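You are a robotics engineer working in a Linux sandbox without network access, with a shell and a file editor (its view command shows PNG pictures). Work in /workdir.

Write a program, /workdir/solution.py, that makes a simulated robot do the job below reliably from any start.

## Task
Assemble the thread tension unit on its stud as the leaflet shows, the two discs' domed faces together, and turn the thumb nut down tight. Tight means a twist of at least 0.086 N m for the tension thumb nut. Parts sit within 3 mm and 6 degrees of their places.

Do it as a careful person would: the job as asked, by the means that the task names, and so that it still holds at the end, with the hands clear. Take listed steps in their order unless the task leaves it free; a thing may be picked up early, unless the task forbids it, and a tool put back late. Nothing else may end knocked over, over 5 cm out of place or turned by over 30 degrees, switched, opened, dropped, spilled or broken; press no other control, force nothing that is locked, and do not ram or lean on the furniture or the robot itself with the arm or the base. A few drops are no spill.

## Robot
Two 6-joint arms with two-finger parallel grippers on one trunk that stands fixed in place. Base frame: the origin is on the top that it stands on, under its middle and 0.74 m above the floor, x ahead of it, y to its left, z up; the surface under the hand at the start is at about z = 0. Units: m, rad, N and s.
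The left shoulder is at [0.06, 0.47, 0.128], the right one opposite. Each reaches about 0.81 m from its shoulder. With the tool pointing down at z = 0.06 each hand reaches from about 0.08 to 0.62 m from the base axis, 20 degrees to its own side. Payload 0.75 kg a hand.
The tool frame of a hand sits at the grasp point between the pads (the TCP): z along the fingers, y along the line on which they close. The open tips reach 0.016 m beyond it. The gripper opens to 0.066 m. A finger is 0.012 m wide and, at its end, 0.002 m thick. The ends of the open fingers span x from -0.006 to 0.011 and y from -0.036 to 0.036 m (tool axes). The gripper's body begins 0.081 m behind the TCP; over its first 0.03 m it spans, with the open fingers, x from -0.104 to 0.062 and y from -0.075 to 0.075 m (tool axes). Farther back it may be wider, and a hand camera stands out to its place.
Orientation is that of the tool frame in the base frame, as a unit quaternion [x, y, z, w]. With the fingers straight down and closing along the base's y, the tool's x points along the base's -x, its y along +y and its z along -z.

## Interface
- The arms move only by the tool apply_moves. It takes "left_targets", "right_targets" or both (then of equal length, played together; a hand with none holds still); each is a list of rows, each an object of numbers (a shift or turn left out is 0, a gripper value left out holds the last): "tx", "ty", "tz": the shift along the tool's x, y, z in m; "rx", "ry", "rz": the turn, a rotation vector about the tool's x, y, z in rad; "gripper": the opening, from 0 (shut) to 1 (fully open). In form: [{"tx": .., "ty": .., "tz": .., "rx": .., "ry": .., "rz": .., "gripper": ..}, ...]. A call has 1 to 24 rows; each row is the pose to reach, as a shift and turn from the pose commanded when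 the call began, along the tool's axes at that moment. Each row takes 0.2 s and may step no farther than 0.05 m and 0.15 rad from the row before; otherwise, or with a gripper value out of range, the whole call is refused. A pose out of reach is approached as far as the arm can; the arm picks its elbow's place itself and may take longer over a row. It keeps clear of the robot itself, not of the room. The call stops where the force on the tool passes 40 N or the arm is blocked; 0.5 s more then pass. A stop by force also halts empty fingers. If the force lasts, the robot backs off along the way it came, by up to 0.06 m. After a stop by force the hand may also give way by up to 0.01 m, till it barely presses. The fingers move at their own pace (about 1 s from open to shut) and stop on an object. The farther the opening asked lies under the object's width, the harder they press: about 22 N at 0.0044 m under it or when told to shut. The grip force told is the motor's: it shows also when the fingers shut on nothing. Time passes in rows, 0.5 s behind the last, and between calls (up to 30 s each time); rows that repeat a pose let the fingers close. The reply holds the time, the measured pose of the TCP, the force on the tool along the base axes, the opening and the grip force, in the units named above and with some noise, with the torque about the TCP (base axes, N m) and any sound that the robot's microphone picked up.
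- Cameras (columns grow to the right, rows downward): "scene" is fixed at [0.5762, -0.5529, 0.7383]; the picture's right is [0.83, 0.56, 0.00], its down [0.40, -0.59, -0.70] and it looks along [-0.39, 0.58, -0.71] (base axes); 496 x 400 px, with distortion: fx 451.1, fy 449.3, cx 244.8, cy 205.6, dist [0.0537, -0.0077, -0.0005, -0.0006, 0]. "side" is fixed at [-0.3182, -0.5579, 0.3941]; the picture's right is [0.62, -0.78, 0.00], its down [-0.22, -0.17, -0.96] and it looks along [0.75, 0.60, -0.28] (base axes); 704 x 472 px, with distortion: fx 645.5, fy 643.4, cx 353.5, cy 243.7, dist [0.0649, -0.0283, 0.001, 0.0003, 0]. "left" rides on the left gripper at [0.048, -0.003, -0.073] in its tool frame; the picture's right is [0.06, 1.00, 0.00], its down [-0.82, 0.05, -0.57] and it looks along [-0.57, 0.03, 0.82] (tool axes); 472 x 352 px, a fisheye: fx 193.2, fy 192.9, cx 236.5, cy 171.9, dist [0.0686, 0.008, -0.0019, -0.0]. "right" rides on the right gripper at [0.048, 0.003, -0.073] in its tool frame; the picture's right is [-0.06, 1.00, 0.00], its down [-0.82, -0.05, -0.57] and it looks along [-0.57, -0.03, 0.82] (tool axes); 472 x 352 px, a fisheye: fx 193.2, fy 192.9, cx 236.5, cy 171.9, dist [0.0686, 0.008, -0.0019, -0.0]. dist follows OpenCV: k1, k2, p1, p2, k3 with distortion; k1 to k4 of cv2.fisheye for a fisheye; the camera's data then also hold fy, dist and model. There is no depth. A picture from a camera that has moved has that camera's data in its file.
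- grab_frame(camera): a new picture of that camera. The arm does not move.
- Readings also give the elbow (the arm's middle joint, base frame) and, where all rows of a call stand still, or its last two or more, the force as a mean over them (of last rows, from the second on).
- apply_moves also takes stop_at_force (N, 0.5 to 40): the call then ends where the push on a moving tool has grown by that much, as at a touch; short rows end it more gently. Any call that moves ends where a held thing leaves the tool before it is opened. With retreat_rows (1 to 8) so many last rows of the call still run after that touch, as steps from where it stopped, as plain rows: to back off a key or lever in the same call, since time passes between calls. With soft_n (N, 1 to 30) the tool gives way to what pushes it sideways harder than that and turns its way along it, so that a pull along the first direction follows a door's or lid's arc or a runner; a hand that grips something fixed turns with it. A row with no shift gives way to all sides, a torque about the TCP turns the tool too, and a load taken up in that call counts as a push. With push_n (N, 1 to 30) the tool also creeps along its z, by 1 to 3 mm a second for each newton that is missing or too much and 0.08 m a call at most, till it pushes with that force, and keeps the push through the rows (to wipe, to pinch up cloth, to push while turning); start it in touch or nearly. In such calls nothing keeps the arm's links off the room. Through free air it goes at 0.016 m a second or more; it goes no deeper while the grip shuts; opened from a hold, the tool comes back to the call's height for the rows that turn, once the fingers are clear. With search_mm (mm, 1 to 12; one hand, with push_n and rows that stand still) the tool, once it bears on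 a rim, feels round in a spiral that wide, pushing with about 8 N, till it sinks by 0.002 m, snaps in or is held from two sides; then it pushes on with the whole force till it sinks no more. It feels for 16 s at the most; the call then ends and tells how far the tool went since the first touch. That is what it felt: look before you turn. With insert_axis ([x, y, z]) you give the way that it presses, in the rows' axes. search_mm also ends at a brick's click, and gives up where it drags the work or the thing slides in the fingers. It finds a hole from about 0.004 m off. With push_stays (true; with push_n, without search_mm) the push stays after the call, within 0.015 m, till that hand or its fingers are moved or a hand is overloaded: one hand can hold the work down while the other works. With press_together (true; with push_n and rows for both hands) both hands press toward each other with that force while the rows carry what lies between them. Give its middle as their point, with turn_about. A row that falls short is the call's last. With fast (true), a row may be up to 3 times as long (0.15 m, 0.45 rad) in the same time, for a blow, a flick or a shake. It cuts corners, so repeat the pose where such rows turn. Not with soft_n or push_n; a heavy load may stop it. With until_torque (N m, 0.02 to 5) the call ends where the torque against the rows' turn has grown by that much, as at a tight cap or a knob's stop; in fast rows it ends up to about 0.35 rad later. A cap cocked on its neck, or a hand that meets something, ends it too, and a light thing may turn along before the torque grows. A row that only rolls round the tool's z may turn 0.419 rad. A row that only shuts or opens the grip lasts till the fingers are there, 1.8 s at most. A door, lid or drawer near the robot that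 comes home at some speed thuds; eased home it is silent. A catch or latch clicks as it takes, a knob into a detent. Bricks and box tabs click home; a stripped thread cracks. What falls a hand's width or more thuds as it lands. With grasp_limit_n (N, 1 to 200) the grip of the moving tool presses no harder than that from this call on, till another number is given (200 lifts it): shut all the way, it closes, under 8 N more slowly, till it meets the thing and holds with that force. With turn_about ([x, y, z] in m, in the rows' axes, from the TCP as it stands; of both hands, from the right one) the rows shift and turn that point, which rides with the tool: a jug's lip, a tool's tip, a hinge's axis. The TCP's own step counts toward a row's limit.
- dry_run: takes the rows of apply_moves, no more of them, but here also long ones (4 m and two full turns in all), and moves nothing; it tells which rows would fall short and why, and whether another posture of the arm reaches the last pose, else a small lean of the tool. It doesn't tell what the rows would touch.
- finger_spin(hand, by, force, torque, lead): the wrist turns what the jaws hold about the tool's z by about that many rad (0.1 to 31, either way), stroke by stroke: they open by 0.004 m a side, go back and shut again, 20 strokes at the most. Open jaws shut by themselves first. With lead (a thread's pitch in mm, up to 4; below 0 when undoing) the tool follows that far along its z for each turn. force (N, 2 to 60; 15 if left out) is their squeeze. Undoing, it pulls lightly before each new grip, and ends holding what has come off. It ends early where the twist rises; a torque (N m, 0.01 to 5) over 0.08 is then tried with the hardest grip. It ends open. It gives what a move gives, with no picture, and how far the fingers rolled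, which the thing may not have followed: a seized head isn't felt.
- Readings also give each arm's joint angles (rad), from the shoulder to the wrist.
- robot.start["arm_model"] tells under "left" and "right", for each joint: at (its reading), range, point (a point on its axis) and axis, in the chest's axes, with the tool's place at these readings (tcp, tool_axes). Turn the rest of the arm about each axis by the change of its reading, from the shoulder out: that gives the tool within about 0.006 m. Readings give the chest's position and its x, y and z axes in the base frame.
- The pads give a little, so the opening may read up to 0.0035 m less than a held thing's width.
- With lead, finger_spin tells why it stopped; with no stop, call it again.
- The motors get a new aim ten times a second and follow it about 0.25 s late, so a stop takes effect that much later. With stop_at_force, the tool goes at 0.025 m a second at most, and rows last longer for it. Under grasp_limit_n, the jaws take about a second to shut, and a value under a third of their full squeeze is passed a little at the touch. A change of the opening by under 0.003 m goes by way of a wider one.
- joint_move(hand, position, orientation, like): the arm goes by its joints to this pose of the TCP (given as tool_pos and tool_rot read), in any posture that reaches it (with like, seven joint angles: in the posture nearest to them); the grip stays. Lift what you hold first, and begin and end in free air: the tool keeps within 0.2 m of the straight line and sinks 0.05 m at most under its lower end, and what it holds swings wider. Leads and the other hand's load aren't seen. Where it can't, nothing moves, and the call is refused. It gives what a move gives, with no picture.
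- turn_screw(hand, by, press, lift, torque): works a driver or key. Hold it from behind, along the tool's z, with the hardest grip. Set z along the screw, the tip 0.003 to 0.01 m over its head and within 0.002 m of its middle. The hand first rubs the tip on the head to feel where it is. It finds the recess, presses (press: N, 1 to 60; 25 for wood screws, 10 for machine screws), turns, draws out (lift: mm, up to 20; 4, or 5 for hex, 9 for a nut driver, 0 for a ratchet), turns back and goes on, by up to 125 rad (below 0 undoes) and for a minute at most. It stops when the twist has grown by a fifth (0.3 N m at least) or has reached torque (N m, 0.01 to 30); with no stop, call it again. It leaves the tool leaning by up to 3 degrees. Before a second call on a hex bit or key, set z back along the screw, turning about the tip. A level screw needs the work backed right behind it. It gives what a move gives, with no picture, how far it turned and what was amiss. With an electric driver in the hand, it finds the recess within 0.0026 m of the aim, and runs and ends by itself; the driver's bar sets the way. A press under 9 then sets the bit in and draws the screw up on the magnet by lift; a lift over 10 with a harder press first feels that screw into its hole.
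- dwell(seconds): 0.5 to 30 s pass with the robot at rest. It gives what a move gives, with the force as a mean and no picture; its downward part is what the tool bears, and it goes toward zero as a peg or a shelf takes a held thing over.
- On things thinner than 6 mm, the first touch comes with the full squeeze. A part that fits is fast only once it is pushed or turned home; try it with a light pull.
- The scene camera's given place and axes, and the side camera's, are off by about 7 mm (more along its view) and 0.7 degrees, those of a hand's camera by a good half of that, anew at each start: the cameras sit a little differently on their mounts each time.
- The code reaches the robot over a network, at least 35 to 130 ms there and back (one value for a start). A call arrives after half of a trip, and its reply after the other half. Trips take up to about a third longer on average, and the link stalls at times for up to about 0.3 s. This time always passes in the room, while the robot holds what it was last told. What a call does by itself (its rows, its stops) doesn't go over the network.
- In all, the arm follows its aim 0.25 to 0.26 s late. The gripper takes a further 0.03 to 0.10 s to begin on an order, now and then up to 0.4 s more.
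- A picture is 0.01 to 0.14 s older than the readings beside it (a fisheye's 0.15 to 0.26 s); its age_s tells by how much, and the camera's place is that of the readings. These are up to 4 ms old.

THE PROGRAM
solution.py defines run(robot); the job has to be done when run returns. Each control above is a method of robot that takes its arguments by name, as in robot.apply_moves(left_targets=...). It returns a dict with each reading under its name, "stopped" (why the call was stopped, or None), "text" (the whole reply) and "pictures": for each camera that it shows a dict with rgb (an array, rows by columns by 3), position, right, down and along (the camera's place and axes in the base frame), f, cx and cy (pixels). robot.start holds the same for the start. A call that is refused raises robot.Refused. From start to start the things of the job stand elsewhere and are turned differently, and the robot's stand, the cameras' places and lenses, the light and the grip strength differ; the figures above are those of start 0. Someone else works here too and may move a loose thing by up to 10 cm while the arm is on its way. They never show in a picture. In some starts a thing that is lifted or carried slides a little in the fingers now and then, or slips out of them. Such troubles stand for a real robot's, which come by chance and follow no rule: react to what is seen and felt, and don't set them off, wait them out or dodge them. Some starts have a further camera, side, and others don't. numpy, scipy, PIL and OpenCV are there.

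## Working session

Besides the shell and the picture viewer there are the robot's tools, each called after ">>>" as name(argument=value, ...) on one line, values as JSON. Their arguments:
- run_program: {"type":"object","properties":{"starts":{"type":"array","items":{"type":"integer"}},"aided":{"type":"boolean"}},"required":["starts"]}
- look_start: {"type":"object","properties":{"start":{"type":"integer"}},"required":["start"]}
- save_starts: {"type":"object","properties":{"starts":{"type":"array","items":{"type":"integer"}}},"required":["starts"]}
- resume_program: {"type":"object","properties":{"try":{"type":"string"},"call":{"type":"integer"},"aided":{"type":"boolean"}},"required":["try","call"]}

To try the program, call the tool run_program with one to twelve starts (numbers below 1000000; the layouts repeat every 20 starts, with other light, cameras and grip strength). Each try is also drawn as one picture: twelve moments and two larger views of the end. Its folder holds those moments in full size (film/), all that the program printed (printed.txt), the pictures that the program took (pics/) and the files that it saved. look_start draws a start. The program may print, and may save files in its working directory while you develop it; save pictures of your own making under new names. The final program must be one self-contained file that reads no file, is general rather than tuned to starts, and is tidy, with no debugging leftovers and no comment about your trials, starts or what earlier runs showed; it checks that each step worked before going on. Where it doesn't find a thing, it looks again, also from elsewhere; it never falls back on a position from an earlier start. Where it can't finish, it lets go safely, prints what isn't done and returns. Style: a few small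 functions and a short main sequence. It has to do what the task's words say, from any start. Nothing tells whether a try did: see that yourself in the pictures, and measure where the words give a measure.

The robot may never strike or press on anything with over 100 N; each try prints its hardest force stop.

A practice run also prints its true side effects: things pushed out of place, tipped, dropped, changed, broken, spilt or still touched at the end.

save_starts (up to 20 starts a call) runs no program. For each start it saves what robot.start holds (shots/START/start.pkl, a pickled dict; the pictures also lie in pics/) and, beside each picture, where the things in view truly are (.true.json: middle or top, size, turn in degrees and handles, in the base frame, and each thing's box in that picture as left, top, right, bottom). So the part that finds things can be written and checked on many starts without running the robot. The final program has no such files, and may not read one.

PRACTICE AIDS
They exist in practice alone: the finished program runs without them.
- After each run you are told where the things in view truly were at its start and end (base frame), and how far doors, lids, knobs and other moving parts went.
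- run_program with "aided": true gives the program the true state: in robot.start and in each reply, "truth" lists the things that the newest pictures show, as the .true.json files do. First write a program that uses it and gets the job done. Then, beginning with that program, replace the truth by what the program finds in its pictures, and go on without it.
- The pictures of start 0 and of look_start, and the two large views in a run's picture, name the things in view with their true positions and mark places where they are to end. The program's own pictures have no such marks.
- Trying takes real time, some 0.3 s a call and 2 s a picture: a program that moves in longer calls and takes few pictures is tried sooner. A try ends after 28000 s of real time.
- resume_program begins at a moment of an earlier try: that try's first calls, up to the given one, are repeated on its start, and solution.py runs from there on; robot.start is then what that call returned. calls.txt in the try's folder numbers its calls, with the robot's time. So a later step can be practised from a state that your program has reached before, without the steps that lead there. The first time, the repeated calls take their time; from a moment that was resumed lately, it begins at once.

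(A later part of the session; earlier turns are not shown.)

>>> run_program(starts=[408,402], aided=true)

```text
start 408: the program ran to its end; ended at 932 s after 445 calls; force stops 1, the hardest at 40 N; side effects: none; picture: runs/037_start408/film.png
truly, at the start (base frame, m): tension stud block middle [0.231, 0.036, 0.064], turned 38.0 degrees; spring barrel middle [0.364, 0.091, 0.021], turned -168.0 degrees; check spring middle [0.274, 0.205, 0.025], turned 0.0 degrees; thread guard middle [0.268, 0.314, 0.019], turned -15.0 degrees; tension disc middle [0.355, 0.14, 0.023], turned -90.0 degrees; tension disc middle [0.355, 0.22, 0.023], turned -90.0 degrees; release washer middle [0.265, -0.145, 0.023], turned -90.0 degrees; beehive spring middle [0.335, -0.041, 0.019], turned 123.0 degrees; stop washer middle [0.265, -0.3, 0.023], turned -90.0 degrees; numbered dial middle [0.355, -0.16, 0.018], turned -90.0 degrees; tension thumb nut middle [0.452, -0.03, 0.019], turned -99.0 degrees; tension unit board middle [0.35, -0.01, 0.014], turned -90.0 degrees; tension unit leaflet middle [0.615, 0.03, 0.133], turned -89.0 degrees; red t-shirt middle [0.315, 0.526, 0.036]; blue shorts middle [0.296, -0.545, 0.031]; cream mending basket middle [0.31, 0.524, 0.03], turned -90.0 degrees
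truly, at the end (base frame, m): tension stud block middle [0.231, 0.036, 0.064], turned 38.0 degrees; spring barrel middle [0.364, 0.091, 0.021], turned -168.0 degrees; check spring middle [0.274, 0.205, 0.025], turned 0.0 degrees; thread guard middle [0.268, 0.314, 0.019], turned -15.0 degrees; tension disc middle [0.355, 0.14, 0.023], turned -90.0 degrees; tension disc middle [0.355, 0.22, 0.023], turned -90.0 degrees; release washer middle [0.265, -0.145, 0.023], turned -90.0 degrees; beehive spring middle [0.337, -0.032, 0.019], turned 111.0 degrees; stop washer middle [0.265, -0.3, 0.023], turned -90.0 degrees; numbered dial middle [0.355, -0.16, 0.018], turned -90.0 degrees; tension thumb nut middle [0.452, -0.03, 0.019], turned -99.0 degrees; tension unit board middle [0.35, -0.01, 0.014], turned -90.0 degrees; red t-shirt middle [0.315, 0.526, 0.036]; cream mending basket middle [0.31, 0.524, 0.03], turned -90.0 degrees; tension unit leaflet middle [0.615, 0.03, 0.133], turned -89.0 degrees; hand crank board middle [0.2, -0.01, -0.239], turned -90.0 degrees
79 Trying again: the right arm was stopped: stopped in row 5 (right hand): the held thing lef
81 Trying again: the beehive spring has slipped out of the fingers.
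167 Trying again: the beehive spring is not in the fingers.
256 Trying again: the right arm was stopped: stopped in row 4 (right hand): the held thing lef
258 Trying again: the beehive spring has slipped out of the fingers.
338 Trying again: the right arm was stopped: stopped in row 5 (right hand): the held thing lef
340 Trying again: the beehive spring has slipped out of the fingers.

start 402: the program ran to its end; ended at 1184 s after 641 calls; force stops 0; side effects: tn spring is still touched; picture: runs/037_start402/film.png
truly, at the start (base frame, m): tension stud block middle [0.268, 0.015, 0.064], turned -79.0 degrees; spring barrel middle [0.42, 0.147, 0.021], turned -115.0 degrees; check spring middle [0.274, 0.205, 0.025], turned 0.0 degrees; thread guard middle [0.237, 0.355, 0.019], turned -163.0 degrees; tension disc middle [0.355, 0.14, 0.023], turned -90.0 degrees; tension disc middle [0.355, 0.22, 0.023], turned -90.0 degrees; release washer middle [0.265, -0.145, 0.023], turned -90.0 degrees; beehive spring middle [0.356, -0.118, 0.019], turned -92.0 degrees; stop washer middle [0.265, -0.3, 0.023], turned -90.0 degrees; numbered dial middle [0.355, -0.16, 0.018], turned -90.0 degrees; tension thumb nut middle [0.396, -0.008, 0.019], turned 76.0 degrees; tension unit board middle [0.35, -0.01, 0.014], turned -90.0 degrees; tension unit leaflet middle [0.616, 0.001, 0.133], turned -90.0 degrees; red t-shirt middle [0.315, 0.526, 0.036]; cream mending basket middle [0.31, 0.524, 0.03], turned -90.0 degrees
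truly, at the end (base frame, m): tension stud block middle [0.268, 0.015, 0.064], turned -79.0 degrees; spring barrel middle [0.42, 0.147, 0.021], turned -115.0 degrees; check spring middle [0.274, 0.204, 0.025], turned 1.0 degrees; thread guard middle [0.237, 0.355, 0.019], turned -163.0 degrees; tension disc middle [0.355, 0.14, 0.023], turned -90.0 degrees; tension disc middle [0.355, 0.219, 0.023], turned -73.0 degrees; release washer middle [0.265, -0.145, 0.023], turned -90.0 degrees; beehive spring middle [0.305, -0.007, 0.218], turned -167.0 degrees; stop washer middle [0.265, -0.3, 0.023], turned -90.0 degrees; numbered dial middle [0.355, -0.16, 0.018], turned -90.0 degrees; tension thumb nut middle [0.396, -0.008, 0.019], turned 76.0 degrees; tension unit board middle [0.35, -0.01, 0.014], turned -90.0 degrees; tension unit leaflet middle [0.616, 0.001, 0.133], turned -90.0 degrees
142 Trying again: the beehive spring has slipped out of the fingers.
236 Trying again: the beehive spring has slipped out of the fingers.
297 Trying again: the beehive spring has slipped out of the fingers.
355 Trying again: the left arm was stopped: stopped in row 5 (left hand): the held thing left 
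357 Trying again: the beehive spring has slipped out of the fingers.
533 Trying again: the beehive spring has slipped out of the fingers.
632 Trying again: it found no way there; nothing moved.
634 Trying again: it found no way there; nothing moved.
636 Trying again: it found no way there; nothing moved.
638 Trying again: it found no way there; nothing moved.
640 Trying again: it found no way there; nothing moved.
641 capped
```

```bash
cd /workdir && cp solution_v35.py solution.py; for d in runs/037*; do echo $d; grep -h "RES" $d/trace.txt | sed -E 's/^ *[0-9]+ RES //' | cat -n | sed -E 's/^ +//; s/\t/ /' | sort -s -k2,2n; tail -1 $d/trace.txt; done
```

```text
runs/037_start402
2 -1.8 200 l F9>12 up-0.2 w19.3 h14.6 19.2 
4 -1.8 200 l F8>9 up-0.1 w19.4 h16.4 19.3 OUT stopped in row 17 (left hand): the held thing left the
6 -1.8 200 r F9>10 up-0.1 w19.4 h17.8 19.4 
8 -1.8 200 r F9>9 up-0.1 w19.3 h16.9 19.3 OUT  stopped in row 1 (right hand): the held thing left th
10 -1.8 200 l F13>7 up0.0 w19.6 h15.6 19.6 
12 -1.8 200 l F13>9 up-0.0 w19.7 h15.7 19.7 
14 -1.8 200 l F10>8 up0.1 w19.4 h16.2 19.4 
16 -1.8 200 l F12>6 up0.3 w19.3 h15.9 19.3 OUT stopped in row 5 (left hand): the held thing left the 
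1 1.5 200 r F3>5 up-0.2 w19.4 h16.6 19.4 
3 1.5 200 l F0>4 up-0.2 w19.0 h17.1 19.0 
5 1.5 200 r F1>6 up-0.4 w19.4 h18.7 19.4 
7 1.5 200 r F0>4 up-0.6 w19.4 h17.5 OUT  stopped in row 12 (right hand): the held thing left t
9 1.5 200 l F0>4 up-0.0 w18.9 F2>6 up-0.3 w19.2 h17.0 19.2 
11 1.5 200 l F1>5 up-0.2 w19.3 h16.4 19.3 
13 1.5 200 l F0>0 up0.0 w19.6 h16.6 19.6 
15 1.5 200 l F-1>0 up0.1 w19.3 h16.7 19.3 
 641 end cpu 63 real 1558
runs/037_start408
 445 end cpu 68 real 1105
```

```bash
cd /workdir && tail -22 runs/037_start402/trace.txt | cut -c1-135; grep -v "miss \| == " runs/037_start408/trace.txt | sed -E 's/ +/ /g; s/ \| .*//; s/; the commanded.*//' | grep -v "!! Trying again: the right\|survey" | cut -c1-120 | head -32
```

```text
 615   pick left x0 lean 110 turn 135 tool t5 > #204 w19.1
 624    #205 bring  [6.3,-0.2,9.8] sw-111 s67 w19.1 at t114 T[338,241,43] y-117 t111
 624   handover left
 626    #206 hand_over [6.3,-0.2,9.7] sw-112 s67 w19.1 at t87 T[305,-5,217] y-167 t86
 628   pick right x0 lean 0 turn 45 tool t86
 632 !! Trying again: it found no way there; nothing moved.
 633    #208 bring  [5.3,-0.1,11.7] sw-117 s69 w19.1 at t91 T[305,-7,218] y-167 t86
 633   handover left
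 634 !! Trying again: it found no way there; nothing moved.
 635    #209 bring  [5.3,-0.1,11.7] sw-116 s69 w19.1 at t91 T[305,-7,218] y-167 t86
 635   handover left
 636 !! Trying again: it found no way there; nothing moved.
 637    #210 bring  [5.3,-0.2,11.7] sw-116 s69 w19.1 at t91 T[305,-7,218] y-167 t86
 637   handover left
 638 !! Trying again: it found no way there; nothing moved.
 639    #211 bring  [5.3,-0.1,11.7] sw-116 s65 w19.1 at t91 T[305,-7,218] y-167 t86
 639   handover left
 640 !! Trying again: it found no way there; nothing moved.
 641    #212 bring  [5.3,-0.1,11.7] sw-116 s67 w19.1 at t91 T[305,-7,218] y-167 t86
 641   handover left
 641 !! capped
 641 end cpu 63 real 1558
 68 #27 exam [326,-44] beehive spring [326,-44,19] t0 T[335,-41,19] y123 t0
 70 pick right x0 lean 0 turn 60 tool t0 > #30 w18.2
 79 STOP stopped in row 5 (right hand): the held thing left the tool
 81 !! Trying again: the beehive spring has slipped out of the fingers.
 151 #62 exam [326,-46] beehive spring [326,-45,19] t0 T[335,-41,19] y124 t0
 153 pick right x0 lean 0 turn 60 tool t0
 164 STOP stopped in row 2 (right hand): the held thing left the tool
 167 !! Trying again: the beehive spring is not in the fingers.
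 236 #96 exam [344,-164] numbered dial [345,-163,18] t0 T[355,-160,18] y-90 t0
 246 #99 exam [326,-44] beehive spring [326,-43,20] t0 T[335,-39,19] y124 t0
 248 pick right x0 lean 0 turn 30 tool t0 > #102 w18.4
 256 STOP stopped in row 4 (right hand): the held thing left the tool
 258 !! Trying again: the beehive spring has slipped out of the fingers.
 328 #134 exam [324,-40] beehive spring [325,-39,19] t0 T[334,-35,19] y119 t0
 330 pick right x0 lean 0 turn 30 tool t0 > #137 w18.4
 338 STOP stopped in row 5 (right hand): the held thing left the tool
 340 !! Trying again: the beehive spring has slipped out of the fingers.
 411 #169 exam [352,216] upper disc [349,217,24] t0 T[355,220,23] y-90 t180
 422 #172 exam [256,-302] stop washer [253,-303,23] t0 T[265,-300,23] y-90 t0
 432 #175 exam [326,-38] beehive spring [325,-37,19] t0 T[334,-33,19] y111 t0
 434 pick right x0 lean 0 turn 30 tool t0
 442 STOP stopped in row 2 (right hand): the force on the tool passed its limit at 40 N (the readings are from after the
 445 end cpu 68 real 1105
```

```bash
cd /workdir; ls; wc -l src/*.py; cmp solution.py solution_v35.py && echo same; grep -n "known_aim" -r src
```

```text
__pycache__
dev
pics
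runs
shots
solution.py
solution_v32.py
solution_v35.py
src
src_old1
src_old2
src_old3
src_old4
src_old5
src_old6
start0
tab.py
v
   86 src/a_geom.py
  209 src/b_arm.py
   84 src/c_shape.py
   85 src/d_kinds.py
  154 src/e_picture.py
  125 src/f_map.py
  157 src/g_search.py
  259 src/h_job.py
  248 src/i_hands.py
  271 src/j_job.py
 1678 total
same
src/b_arm.py:99:        aims, last, self.drift = [self.known_aim()], self.joints, np.zeros(6)
src/b_arm.py:119:    def known_aim(self):
src/b_arm.py:191:        q = self.inverse(self.known_aim()) + np.eye(6)[1] * press / norm(self.aim[:3, 3] - self.shoulder)
src/b_arm.py:198:        q, turns = self.inverse(self.known_aim()), 0.14 * np.arange(23)
src/j_job.py:214:        arm.known_aim()
```

```bash
cd /workdir; cat src/a_geom.py src/b_arm.py
```

```text
"""Assembles the thread tension unit on its stud and turns the thumb nut tight.

The hands' cameras find the block and the parts by laying their known shapes on the edges in the pictures. The same
fits correct the arms' readings. Each part is taken up, turned over if need be, threaded on and seen to be seated
before the next one follows; run() at the end of the file is the main sequence.
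"""
import collections
import functools
import itertools

import cv2
import numpy as np
from scipy.spatial import ConvexHull
from scipy.spatial.distance import cdist
from scipy.spatial.transform import Rotation

X, Y, Z = np.eye(3)


# ---------------------------------------------------------------- poses (4 x 4, in mm)

def pose(place=(0, 0, 0), turn=None):
    T = np.eye(4)
    T[:3, 3] = place
    if turn is not None:
        T[:3, :3] = turn
    return T


def rot(vector):
    return cv2.Rodrigues(np.array(vector, float))[0]


def rotvec(R):
    sine = np.array([R[2, 1] - R[1, 2], R[0, 2] - R[2, 0], R[1, 0] - R[0, 1]])
    return unit(sine) * np.arctan2(norm(sine), np.trace(R[:3, :3]) - 1)


def spin(axis, degrees):
    return pose(turn=rot(axis * np.radians(degrees)))


def inv(T):
    return pose(-T[:3, :3].T @ T[:3, 3], T[:3, :3].T)


def apply(T, points):
    return np.asarray(points, float) @ T[:3, :3].T + T[:3, 3]


def unit(v):
    return v / (norm(v)[..., None] + 1e-30)


def norm(v):
    return np.sqrt(np.einsum("...i,...i", v, v))


def angle(a, b):
    return np.degrees(np.arccos(np.clip(unit(a) @ unit(b), -1, 1)))


def nudged(T, d):
    """T shifted by d[:3] and turned by d[3:], both in its own axes."""
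    return T @ pose(d[:3], rot(d[3:]))


def offset(A, B):
    """The d for which nudged(A, d) is B."""
    D = inv(A) @ B
    return np.r_[D[:3, 3], rotvec(D)]


def aimed(T, axis):
    """T turned the shortest way so that its z lies along axis."""
    cross = np.cross(T[:3, 2], axis)
    way = unit(cross) if norm(cross) > 1e-6 else T[:3, 0]
    return pose(T[:3, 3], rot(way * np.radians(angle(T[:3, 2], axis))) @ T[:3, :3])


def raised(T, by):
    return pose(Z * by) @ T


def tilt(T):
    return angle(T[:3, 2], Z)


# ---------------------------------------------------------------- the arms

OPEN = 66.0                                                     # mm between the open pads
PAD = np.array([3.4, 0, 16.0])                                  # the middle of the fingertips, in the tool's axes
FRICTION = np.array([2.5, 16.0, 6.5, 2.6, 3.0, 3.0]) * 1e-3    # rad by which each joint trails
LOWEST = np.array([-2.9, -1.5, 0.3, -2.9, 0.3, -2.98])          # the joints' ranges, with a margin
HIGHEST = np.array([2.9, 1.35, 2.8, 2.9, 2.12, 2.98])


class Trouble(Exception):
    """A step did not work out."""


class Impasse(Trouble):
    """Trying again would only do harm."""


class Arm:
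    """Kinematics of one arm, and moves that make up for the sag and friction of its joints."""

    def __init__(self, robot, name):
        self.robot, self.name = robot, name
        model, chest = robot.start["arm_model"][name], np.array(robot.start["chest position"])
        points = 1000 * (np.array([model["point"][i] for i in (1, 3, 5)] + [model["tcp"]]) + chest)
        self.shoulder, self.links = points[0], norm(np.diff(points, axis=0))
        self.side = np.sign(self.shoulder[1])
        self.error = np.zeros(18)       # of the joints' zeros, of the camera's mount, and the joints' play
        self.drift = np.zeros(6)        # -1..1: the way each joint moved last
        self.aim = None                 # the pose last commanded, while it is known
        self.note(robot.start)
        self.mount = inv(self.forward(self.reading)) @ camera_pose(robot.start["pictures"][name])

    def note(self, reply):
        turn = Rotation.from_quat(reply[self.name + "_tool_rot"]).as_matrix()
        self.reading = self.inverse(pose(1000 * np.array(reply[self.name + "_tool_pos"]), turn))
        self.width = 1000 * reply[self.name + "_width"]
        self.force = np.array(reply[self.name + "_ft_force"])
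        self.twist = turn[:, 2] @ reply[self.name + "_wrist_torque"]
        return reply

    @property
    def joints(self):
        return self.reading + self.error[:6] + self.error[12:]

    @property
    def pose(self):
        return self.forward(self.joints)

    @property
    def camera(self):
        return self.camera_at(self.reading)

    def camera_at(self, reading):
        return self.forward(reading + self.error[:6] + self.error[12:]) @ nudged(self.mount, self.error[6:12])

    def frames(self, q):
        T, frames = pose(self.shoulder), []
        for axis, turn, length in zip((Z, Y, Y, Z, Y, Z), q, (0, *self.links[:2], 0, 0, self.links[2])):
            T = T @ pose(turn=rot(axis * turn)) @ pose(Z * length)
            frames.append(T)
        return frames

    def forward(self, q):
        return self.frames(q)[-1]

    def inverse(self, T):
        upper, fore, hand = self.links
        wrist = T[:3, 3] - hand * T[:3, 2] - self.shoulder
        elbow = np.arccos(np.clip((wrist @ wrist - upper ** 2 - fore ** 2) / (2 * upper * fore), -1, 1))
        swing = np.arctan2(wrist[1], wrist[0])
        lift = np.arctan2(norm(wrist[:2]), wrist[2]) - np.arctan2(fore * np.sin(elbow), upper + fore * np.cos(elbow))
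        R = (rot(Z * swing) @ rot(Y * (lift + elbow))).T @ T[:3, :3]
        return np.array([swing, lift, elbow, np.arctan2(R[1, 2], R[0, 2]),
                         np.arccos(np.clip(R[2, 2], -1, 1)), np.arctan2(R[2, 1], -R[2, 0])])

    def ease(self, T):
        """How far all joints are from the ends of their ranges at T."""
        q = self.inverse(T)
        return min(np.min(q - LOWEST), np.min(HIGHEST - q))

    def reaches(self, T, margin=0.0):
        return self.ease(T) > margin

    def facing(self, place, turn=0.0, lean=0.0):
        """The tool at place, fingers down, camera toward the shoulder; turned, and leant (+: camera higher)."""
        heading = np.degrees(np.arctan2(place[1] - self.shoulder[1], place[0] - self.shoulder[0]))
        return pose(place) @ spin(Z, heading + turn) @ spin(Y, 180 + lean)

    def command(self, q):
        """The pose to ask for so that the joints truly come to q."""
        reach = norm((self.frames(q)[2][:3, 3] - self.shoulder)[:2])
        sag = np.array([0, -4.5e-5 * reach, -7.3e-3, 0, 0, 0])
        return self.forward(q - self.joints + self.reading + sag + FRICTION * self.drift)

    def play(self, path, grip=None):
        """Run through the joint angles of path, one row each."""
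        aims, last, self.drift = [self.known_aim()], self.joints, np.zeros(6)
        for q in path:
            self.drift, last = np.clip(self.drift + (q - last) / 0.0007, -1, 1), q
            step = offset(aims[-1], self.command(q))
            count = int(max(norm(step[:3]) / 48, norm(step[3:]) / 0.145)) + 1
            aims += [nudged(aims[-1], step * (i + 1) / count) for i in range(count)]
        for first in range(1, len(aims), 24):
            self.send([offset(self.aim, T) for T in aims[first:first + 24]], grip)

    def send(self, steps, grip=None, **options):
        """One call of apply_moves, with rows of mm and rad from the present aim."""
        rows = [dict(zip(("tx", "ty", "tz", "rx", "ry", "rz"), map(float, np.r_[d[:3] / 1000, d[3:]]))) for d in steps]
        if grip is not None:
            rows = [dict(row, gripper=float(np.clip(grip / OPEN, 0, 1))) for row in rows]
        reply = self.note(self.robot.apply_moves(**{self.name + "_targets": rows}, **options))
        self.aim = None if self.aim is None or reply["stopped"] else nudged(self.aim, steps[-1])
        if reply["stopped"] and not options:
            raise Trouble(f"the {self.name} arm was stopped: {reply['stopped']}")
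        return reply

    def known_aim(self):
        """Rows count from the last command; if that is not known, the present pose is commanded."""
        if self.aim is None:
            self.drift[:] = 0
            aim = self.command(self.joints)
            self.note(self.robot.joint_move(hand=self.name, position=(aim[:3, 3] / 1000).tolist(),
                                            orientation=Rotation.from_matrix(aim[:3, :3]).as_quat().tolist()))
            self.aim = aim
        return self.aim

    def line(self, goal, step, start=None):
        """Joint angles along the straight way to goal; the wrist rolls the way that its range allows."""
        start = self.pose if start is None else start
        first, last = self.inverse(start), self.inverse(goal)
        turn = np.abs(last - first)
        count = int(max(norm(goal[:3, 3] - start[:3, 3]) / step,
                        (turn[[0, 3, 5]].sum() + np.radians(angle(start[:3, 2], goal[:3, 2]))) / 0.12)) + 1
        path = []
        for share in np.arange(1, count + 1) / count:
            q = first + (last - first) * share
            T = pose(start[:3, 3] + (goal[:3, 3] - start[:3, 3]) * share, self.forward(q)[:3, :3])
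            path.append(self.inverse(T))
        return path

    def go(self, *goals, step=35.0, grip=None):
        """Move through the poses on straight lines, step mm a row."""
        path, start = [], self.pose
        for goal in goals:
            if not self.reaches(goal, -0.08):
                raise Trouble(f"the {self.name} arm does not reach there")
            path += self.line(goal, step, start)
            path, start = path + path[-1:], goal
        self.play(path, grip)
        if norm(self.pose[:3, 3] - goals[-1][:3, 3]) > 8:       # held back on the way
            self.aim = None

    def arrive(self, goal, tolerance=0.8, step=10.0):
        """The joints stick and slip, so a short move may have to be repeated."""
        for _ in range(5):
            self.go(goal, step=step)
            miss = norm(self.pose[:3, 3] - goal[:3, 3])
            if miss < tolerance:
                break
            if miss > 3.5:
                self.aim = None

    def leant(self, T, pivot, most=60):
        """T leant outward about pivot as far as the reach demands, if most degrees will do."""
        axis = -self.facing(pivot)[:3, 1]
        tries = (pose(pivot) @ spin(axis, lean) @ pose(-pivot) @ T for lean in range(0, most + 1, 2))
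        return next(filter(self.reaches, tries), T)

    def aloft(self, T, height):
        """T lifted to height at least."""
        lifted = raised(T, max(height - T[2, 3], 0))
        lifted = self.leant(lifted, lifted[:3, 3])
        return lifted if self.reaches(lifted) else T

    def travel(self, goal, height, grip=None):
        """Up, across at height, and down to goal."""
        self.go(self.aloft(self.pose, height), self.aloft(goal, height), goal, grip=grip)

    def steer(self, held, goal):
        """Joint angles at which held (a pose in the tool's axes) is at goal, by the shoulder's lift and the wrist."""
        def miss(q):
            return offset(goal, self.forward(q) @ held)[[0, 1, 2, 5]]
        q, free = self.joints, np.eye(6)[[1, 3, 4, 5]]
        slopes = np.array([miss(q + 1e-4 * d) - miss(q) for d in free]).T / 1e-4
        return q - np.linalg.solve(slopes, miss(q)) @ free

    def wiggle(self, radius, press):
        """Circle once with the wrist about the present aim, which sinks by press (both in mm)."""
        q = self.inverse(self.known_aim()) + np.eye(6)[1] * press / norm(self.aim[:3, 3] - self.shoulder)
        turns = 2 * radius + np.arange(10) * np.pi / 4
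        swings = np.c_[np.zeros((10, 3)), np.cos(turns), np.sin(turns), 3 * np.cos(2 * turns)] * radius / self.links[2]
        self.send([offset(self.aim, self.forward(q + swing)) for swing in (*swings, 0)])

    def roll(self, **options):
        """Roll by nearly half a turn about the middle of the fingertips, for which the wrist makes a small circle."""
        q, turns = self.inverse(self.known_aim()), 0.14 * np.arange(23)
        circle = np.c_[np.sin(q[5] + turns) / np.sin(q[4]), np.cos(q[5] + turns)] * PAD[0] / (self.links[2] + PAD[2])
        swings = np.c_[np.zeros((23, 3)), circle[0] - circle, turns]
        return self.send([offset(self.aim, self.forward(q + swing)) for swing in swings[1:]], **options)

    def grip(self, width, **options):
        self.send([np.zeros(6)] * 2, width, **options)


def camera_pose(data):
    axes = np.array([data["right"], data["down"], data["along"]]).T
    return pose(1000 * np.array(data["position"]), Rotation.from_matrix(axes).as_matrix())
```

```bash
cd /workdir; cat src/h_job.py src/d_kinds.py
```

```text
# ---------------------------------------------------------------- moving about and looking

TRAVEL = 170.0              # a height of the tool at which the fingers and their load pass over the stud
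SPOT = Shape(turned((13, 0), (13, 28)))
TRUNK = Shape(turned((45, 0), (45, 400)))
PEDESTAL = Shape(turned((80, 0), (80, 150)))
SURVEY = ((390, 200, 0), (270, 200, 0), (140, 200, 0), (190, 90, -90), (190, 330, -90), (380, 330, -90), (380, 90, -90))
NOOKS = [                   # on the block and close beside it, where the top view shows nothing
    *((x, y, 30) for x in (-12, 12, -35, 35) for y in (-26, 26, 0) if y or abs(x) > 20),
    *itertools.product((-36, -12, 12, 36), (-50, 50), [3]), *itertools.product((-60, 60), range(-48, 49, 24), [3])]


class Bench:
    """Both arms, and what they find out about the things before them."""

    def __init__(self, robot):
        self.robot, self.arms = robot, [Arm(robot, name) for name in ("left", "right")]
        self.block, self.parts = Thing(BLOCK), [Thing(kind) for kind in PARTS]
        self.map = Map(self.arms, [self.block] + self.parts)
        self.board, self.first_view, self.spots, self.unexamined = None, None, [], []
        self.vacant = []        # places where there was no part, or is none any more
        for arm in self.arms:
            picture = Picture(robot.start["pictures"][arm.name], arm)
            picture.screens = [(palm(round(arm.width)), inv(arm.camera) @ arm.pose)]
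            self.map.match(picture, fingers(round(arm.width, 1)), lambda: arm.pose)

    def other(self, arm):
        return self.arms[arm is self.arms[0]]

    def nearest(self, point):
        return min(self.arms, key=lambda arm: norm(arm.shoulder - point))

    def on_stud(self, height, turn=0.0):
        return self.block.pose @ pose(Z * height) @ spin(Z, turn)

    def at_stud(self, arm, height, roll=0.0):
        """The tool along the stud, with its tips at height and its last joint at roll."""
        T = self.on_stud(height) @ spin(Y, 180) @ pose(-PAD[2] * Z)
        return T @ spin(Z, np.degrees(roll - arm.inverse(T)[5])) @ pose(-PAD[0] * X)

    def comfort(self, arm):
        """Above zero if the arm's hand can stand upright over the stud."""
        return arm.ease(self.at_stud(arm, STUD_TOP))

    def rise(self, arm):
        """A hand at the stud leaves along it."""
        tips = apply(inv(self.block.pose) @ arm.pose, PAD) if self.block.known else None
        if tips is not None and norm(tips[:2]) < 45 and tips[2] < STUD_TOP + 15:
            arm.go(arm.aloft(pose(self.block.pose[:3, 2] * (STUD_TOP + 20 - tips[2])) @ arm.pose, 0), step=12)

    def park(self, arm):
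        home = arm.facing((250, 430 * arm.side, 230))
        if norm(arm.pose[:3, 3] - home[:3, 3]) > 40:
            self.rise(arm)
            arm.travel(home, TRAVEL)

    def travel(self, arm, goal, grip=None):
        """One arm at a time works over the board."""
        self.park(self.other(arm))
        self.rise(arm)
        arm.travel(goal, TRAVEL, None if any(part.holder is arm for part in self.parts) else grip)

    def ground(self, points):
        """The height of the surface under each point; what stands beside or behind the board is taken to be tall."""
        if not self.board:
            return np.full(len(points), FELT)
        (_, right, _), (far, left, _) = self.board.corners.min(0), self.board.corners.max(0)
        felt = self.board.gap(points * [1, 1, 0]) < 0
        return np.where((points[:, 0] > far) | (points[:, 1] > left) | (points[:, 1] < right), 80, FELT * felt)

    def levels(self, place):
        """The heights at which a part may stand near place: on the block, or on the bench, the felt or a peg."""
        x, y, _ = apply(inv(self.block.pose), place)
        if BLOCK.shape.solids[0].gap(np.array([x, y, 9])) < 0:
            return [apply(self.block.pose, (x, y, z))[2] for z in (27, 31)]
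        gap = self.board.gap(place)
        return [0.0] * int(gap > -20) + [FELT, FELT + PEG] * int(gap < 20)

    def headroom(self, T, width, floor=0.0):
        points = apply(T, hand(width).points)
        return (points[:, 2] - np.maximum(self.ground(points), floor)).min()

    def clearance(self, shape, T, but=None):
        """About how far shape at T is from the robot, from all things but one, and from the unexplained spots."""
        things = [thing for thing in self.map.things if thing.known and thing.holder not in self.arms and thing is not but]
        others = [(thing.kind.shape, thing.pose) for thing in things] + [(TRUNK, pose())]
        others += [(PEDESTAL, pose(arm.shoulder * [1, 1, 0])) for arm in self.arms]
        others += [(SPOT, pose(spot.place * [1, 1, 0])) for spot in self.unexplained(self.spots)]
        return min([shape.gap(other, inv(T) @ place) for other, place in others
                    if norm(place[:2, 3] - T[:2, 3]) < 110 + 2 * other.corners[:, 1].max()], default=99)

    def unexplained(self, spots):
        middles = [part.middle for part in self.parts if part.known and not part.holder]
        return [spot for spot in spots if not among(spot.place, middles, 15 if spot.new else 22)]

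    def free(self, arm, T, width, margin):
        return arm.reaches(T) and self.headroom(T, width) > margin and self.clearance(hand(width), T) > margin

    def look(self, arm):
        picture = Picture(self.robot.grab_frame(camera=arm.name)["pictures"][arm.name], arm)
        picture.screens = self.map.screens(arm)
        self.study(picture)
        picture.screens = self.map.screens(arm)
        return picture

    def study(self, picture):
        """Learn from the loose things near the camera that the picture shows where they are expected."""
        self.map.follow(picture)
        for thing in self.map.things:
            if thing.known and not thing.holder:
                self.map.loosen(thing, sigmas(0.05, 0, 0, 0.05))
                if norm(thing.middle - picture.camera[:3, 3]) < (400 if thing is self.block else 200):
                    picture.seen[thing] = self.map.see(picture, thing)

    def look_at(self, arm, point, distance, turn=0, lean=0):
        """Look from about that distance, turn and lean, as far as the reach and the things around allow."""
        for back, more, out in itertools.product((0, 30, 60, 110, 170), (0, 45, -45, 90, -90), (0, 15, 30, 45)):
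            T = arm.facing(point, 0, -out) @ spin(Z, turn + more) @ spin(Y, lean) @ pose((-20, 0, 73 - distance - back))
            if self.free(arm, T, OPEN, 12):
                self.travel(arm, T, OPEN)
                return self.look(arm)
        raise Trouble("there is no place to look from")

    def overview(self):
        pictures = []
        for arm, (x, y, turn) in itertools.product(self.arms, SURVEY):
            self.travel(arm, pose((x, y * arm.side, 190)) @ spin(Z, turn * arm.side) @ spin(Y, 180), OPEN)
            pictures.append(self.look(arm))
        return pictures

    def survey(self):
        """Look over the whole bench for the block and for the spots where parts may lie."""
        pictures = self.overview()
        if self.block.known:
            self.check_block(*pictures)
        else:
            self.board = self.board or TopView(pictures, FELT).board()
            self.find_block(TopView(pictures, FELT + 27).slabs())
            self.calibrate(pictures)
            for picture in pictures:
                picture.screens.append((BLOCK.shape, inv(picture.camera) @ self.block.pose))
        view = TopView(pictures, FELT + 3)
        self.board, self.first_view = view.board(), self.first_view or view
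        self.spots = [spot for spot in view.spots(self.first_view) if self.ground(spot.place + ring(15, 0)).max() <= FELT
                      and norm(spot.place) > 70 and norm((spot.place - self.nearest(spot.place).shoulder)[:2]) > 125]
        places = [spot.place for spot in self.spots]
        for part in self.parts:
            if part.known and not part.holder and not among(part.middle, places, 22):
                part.forget()
        self.unexamined = self.unexplained(self.spots)

    def find_block(self, places):
        for place, view in itertools.product(places[:3], (0, 90, -90)):
            pictures = [self.look_at(self.nearest(place), place, 220, view, -12)]
            guesses = [pose((*place[:2], FELT)) @ spin(Y, tip) @ spin(Z, turn)
                       for turn in range(0, 180, 6) for tip in (0, -12)]
            fits = fit_likeliest(pictures, BLOCK.shape, guesses, 40, 5, sigmas(14, 8, 4, 3))
            best = right_way_round(pictures, fits[-1].pose)
            if best.share > 0.65:
                return self.map.put(self.block, best.pose, sigmas(15, 15, 5, 5))
        raise Trouble("the block is not in sight")

    def follow_block(self, places):
        """Find the block, which has been pushed, near one of the places: it still stands and points about as it did."""
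        last = self.block.pose
        for place, view in itertools.product(places[:3], (0, 90, -90)):
            pictures = [self.look_at(self.nearest(place), place, 220, view, -12)]
            guesses = [pose((*place[:2], last[2, 3]), last[:3, :3]) @ spin(Z, turn) for turn in range(-42, 43, 6)]
            best = fit_likeliest(pictures, SLAB, guesses, 40, 4, sigmas(14, 1, 0.5, 3))[-1]
            if best.share > 0.72 and best.score > 120:
                self.map.put(self.block, best.pose, sigmas(4, 1.5, 1, 3))
                pictures = (self.look_at(self.nearest(place), self.block.middle, 180, turn, -20) for turn in (-60, 60))
                return all(picture.seen.get(self.block) for picture in pictures)
        return False

    def check_block(self, *pictures):
        """If none of the pictures shows the block as expected, look again: from here, from afar, and all over the bench."""
        if not any(picture.seen.get(self.block) for picture in pictures):
            self.map.loosen(self.block, sigmas(2.5, 0, 0, 2.5))
            if not self.look(pictures[-1].arm).seen.get(self.block):
                found = self.follow_block([self.block.middle])
                found = found or self.follow_block(TopView(self.overview(), FELT + 27).slabs())
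                raise Trouble("the block had been pushed" if found else "the block is not in sight")

    def calibrate(self, others):
        """Views of the block from several postures tell the errors of the arms; they are trusted more each time round."""
        views = (230, 0, 0), (200, 75, -12), (200, -75, -12), (190, 0, -35), (180, 0, 12)
        first, self.map.slack = self.nearest(self.block.middle), 3
        pictures = [self.look_at(arm, self.block.middle - 20 * Z, *view)
                    for arm in (first, self.other(first)) for view in views]
        if right_way_round(pictures, self.block.pose).pose[:3, 0] @ self.block.pose[:3, 0] < 0:
            self.map.put(self.block, self.block.pose @ spin(Z, 180), sigmas(5, 5, 2, 2))
        for self.map.slack in (1, 0):
            for picture in pictures + others:
                self.study(picture)
            if tilt(self.block.pose) < 5.5:
                level = self.ground(self.block.middle[None])
                self.map.impose(self.block, settled(BLOCK.shape, self.block.pose, level), sigmas(999, 0.1, 0.1, 999))
            else:
                self.map.impose(self.block, resting(BLOCK.shape, self.block.pose, [0]), sigmas(999, 1, 99, 999))
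        sightings = [picture.arm for picture in pictures if picture.seen.get(self.block)]
        if min(map(sightings.count, self.arms)) < 3:
            self.lose(self.block, "is not made out well enough")

    def examine(self, spot, wanted):
        """Look at a spot from three sides, and note the part that lies there: the wanted one, or one of its colour."""
        def likelihood(part):
            return fits[part].score * np.exp(-(strangeness(part.kind, spot) / 5.5) ** 2 - 0.2 * part.known)

        arm, levels = self.nearest(spot.place), self.levels(spot.place)
        pictures = [self.look_at(arm, spot.place, 125, *view) for view in ((0, -15), (100, -25), (-100, -25))]
        loose = [part for part in self.parts if not part.holder]
        loose.sort(key=lambda part: (part is not wanted, strangeness(part.kind, spot)))
        fits = {part: explain(pictures, part.kind, spot.place, levels, flat=True)[-1] for part in loose[:5]}
        fit = fits[max(fits, key=likelihood)]
        if fit.share < 0.6 or fit.score < 22:
            for part in loose[:3]:
                aslant = explain(pictures, part.kind, spot.place, levels, flat=False)
                fits[part] = clearest(pictures, part.kind.shape, [fits[part]] + aslant)
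        part = max(fits, key=likelihood)
        fit = fits[part]
        flat = abs(fit.pose[2, 2]) > 0.995
        if fit.share > (0.5 if flat or spot.new else 0.56) and fit.score > 13 + 7 * part.known:
            T = pose(fit.pose[:3, 3], settled(part.kind.shape, fit.pose, levels)[:3, :3])
            self.map.put(part, T, sigmas(2, 1.5, 1 if flat else 4, 2))
        else:
            self.vacant.append(spot.place)

    def candidates(self, kind):
        """The spots with the colour of this kind; after further surveys less likely ones too, and the nooks."""
        def unlike(spot):
            return strangeness(kind, spot) + (-3 if spot.new else 2 * among(spot.place, self.vacant, 20))
        for survey, limit in enumerate((3, 3, 5, 99)):
            if survey:
                self.survey()
            self.unexamined.sort(key=unlike)
            while self.unexamined and unlike(self.unexamined[0]) < limit:
                yield self.unexamined.pop(0)
            if survey == 2:
                yield from (Spot(place, kind.looks, False) for place in apply(self.block.pose, NOOKS))

    def find(self, part):
        """Examine one spot after the other until the part turns up; the last place to look is on the stud."""
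        for spot in self.candidates(part.kind):
            self.examine(spot, part)
            if part.known:
                return
        self.expect_on_stud(part)

    def expect_on_stud(self, part):
        self.map.put(part, self.on_stud(part.kind.seat), sigmas(0.5, 1, 2, 2), self.block)

    def lose(self, thing, how):
        """The thing has to be searched for anew."""
        thing.forget()
        self.unexamined = []
        raise Trouble(f"the {thing.kind.name} {how}")


# A place to hold a thing by, the ways round in which the fingers can take it, and how far they must lean for that.
Grip = collections.namedtuple("Grip", "x z width turns lean", defaults=[range(0, 360, 15), 0])
ALONG = (0, 180, 30, -30, 150, -150)


class Kind:
    """One kind of thing: z is its axis, x points to its eye, tab or pin."""

    def __init__(self, name, *solids, seat=0.0, looks=None, grips=(), eye=None):
        self.name, self.shape = name, Shape(*solids)
        self.seat = seat        # its height in the assembly, over the foot of the block
        self.looks = looks      # its tints as seen from above, and how much it stands out
        self.grips = grips      # the best first
        self.eye = eye          # the z of its hole for the pin, if it has one
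        self.keyed = eye is not None
        self.radius = self.shape.corners[:, 1].max()
        self.middle = (self.shape.corners.min(0) + self.shape.corners.max(0)) / 2


def disc(height):
    """A tension disc; height maps a distance from its flat side to z."""
    return turned(*[(radius, height(z)) for radius, z in ((15, 0.1), (15, 0.8), (11, 2.8), (5, 3.8))],
                  rims=[(radius, height(z)) for radius, z in ((3.7, 3.8), (3.4, 0.1), (5.0, 0.1), (13.3, 0.1))])


PIN, PIN_TOP, STUD_TOP = 22.0, 59.0, 104.0
BLOCK = Kind("block", box((-48.7, 48.7), (-38.8, 38.8), (0.8, 27), 5),
             Solid([p for z in (27, 31) for p in (*ring(21, z), *ring(9, z, PIN))], 5),
             turned((3, 31), (3, STUD_TOP - 1), (2.1, STUD_TOP)),
             turned((1.9, 31), (1.9, PIN_TOP - 0.9), (1.1, PIN_TOP), x=PIN))
SLAB = Shape(BLOCK.shape.solids[0])
BARREL = Kind("spring barrel", turned((12.9, 0.4), (12.9, 9.5), rims=[(3.5, 0.4)]),
              turned((5, 9.5), (5, 17.6), rims=[(3.5, 17.6)]),
              seat=31, looks=(-1.0, 0.06, -0.18, 0.89), grips=[Grip(0, 5.5, 25)])
CHECK_SPRING = Kind("check spring", turned((7.5, 1.0), (7.5, 6.7), rims=[(6.15, 6.7), (6.15, 1.0)]),
                    turned((4.35, 6.8), (4.35, 7.2), x=PIN, rims=[(3, 7.2)]),
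                    seat=41, looks=(0.06, 0.08, -0.24, 0.72), eye=6.5,
                    grips=[Grip(0, 5.5, 15, ALONG), Grip(0, 0.5, 15, (90, -90), 70)])
GUARD = Kind("thread guard", turned((14.9, 0), (14.9, 1.7), rims=[(3.9, 1.7), (3.9, 0)]),
             box((10, 29), (-5.9, 5.9), (0, 1.7), rims=[(2.8, 1.7, PIN), (2.8, 0, PIN)]),
             box((28.5, 29.9), (-5.9, 5.9), (0, 12.5)),
             seat=49.5, looks=(-0.05, 0.17, -0.58, 0.87), eye=0.0,
             grips=[Grip(28.7, 6, 12, (0, 180)), Grip(0, 1, 30, ALONG)])
LOWER_DISC = Kind("lower disc", disc(lambda z: z), seat=51, looks=(-0.17, 0.08, -0.17, 0.96), grips=[Grip(0, 0.8, 30)])
UPPER_DISC = Kind("upper disc", disc(lambda z: 4 - z), seat=55, looks=(-0.17, 0.08, -0.17, 0.96), grips=[Grip(0, 3, 30)])
RELEASE_WASHER = Kind("release washer", turned((10.8, 0.6), (10.8, 3.7), rims=[(3.5, 3.7), (3.5, 0.6)]),
                      seat=59, looks=(-0.25, 0.34, -0.48, 0.9), grips=[Grip(0, 2, 21)])
BEEHIVE = Kind("beehive spring", turned((9.1, 0.4), (9.6, 1.1), (5.7, 12.7), (4.8, 13.3), rims=[(4.55, 13.3)]),
               seat=63, looks=(-0.55, -0.11, 0.08, 0.63), grips=[Grip(0, 1.5, 20)])
STOP_WASHER = Kind("stop washer", turned((9, 0.7), (9, 3.3), rims=[(3.45, 3.3), (3.45, 0.7)]),
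                   seat=77, looks=(-1.0, 0.05, -0.22, 0.52), grips=[Grip(0, 2, 18)])
DIAL = Kind("numbered dial", turned((17.45, 0.5), (14.7, 11.8), rims=[(3.5, 11.8), (3.5, 0.5)]),
            seat=81, looks=(0.12, 0.02, -0.12, 0.99), grips=[Grip(0, 2, 34)])
NUT = Kind("thumb nut", turned((11.3, 4), (11.3, 13.7), rims=[(3.1, 13.7)]), turned((7.4, 0), (7.4, 3.85), rims=[(3.9, 0)]),
           seat=93, looks=(-0.3, 0.22, -0.78, 0.91), grips=[Grip(0, 8, 24)])
PARTS = [BARREL, CHECK_SPRING, GUARD, LOWER_DISC, UPPER_DISC, RELEASE_WASHER, BEEHIVE, STOP_WASHER, DIAL, NUT]


def jaws(sections, width, spacing):
    """A solid on either side, through rectangles (x from, x to, y from, y to, z)."""
    return [Solid([(x, side * (width / 2 + y), s[4]) for s in sections for x in s[:2] for y in s[2:4]], spacing)
            for side in (1, -1)]


@functools.lru_cache(None)
def fingers(width):
    """The two wedges of the fingers, in the tool's axes."""
    sections = ((-1.5, 8.3, 0, 1.3, 16), (-17.1, 19.8, 3.9, 13.4, -30))
    return Shape(*jaws(sections, width, 3))


@functools.lru_cache(None)
def palm(width):
    """What lies behind the fingers."""
    sections = ((-17, 20, 3, 14, -28), (-26, 27, 4, 50, -55), (-70, 27, 4, 50, -82))
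    return Shape(*jaws(sections, width, 8), box((-104, -15), (-75, 75), (-111, -66), 25))


@functools.lru_cache(None)
def hand(width):
    """All of a hand that may run into something."""
    return Shape(*fingers(width).solids, *palm(width).solids[:2], box((-104, 62), (-75, 75), (-150, -81), 12),
                 box((32, 72), (-24, 24), (-90, -60), 8))
```

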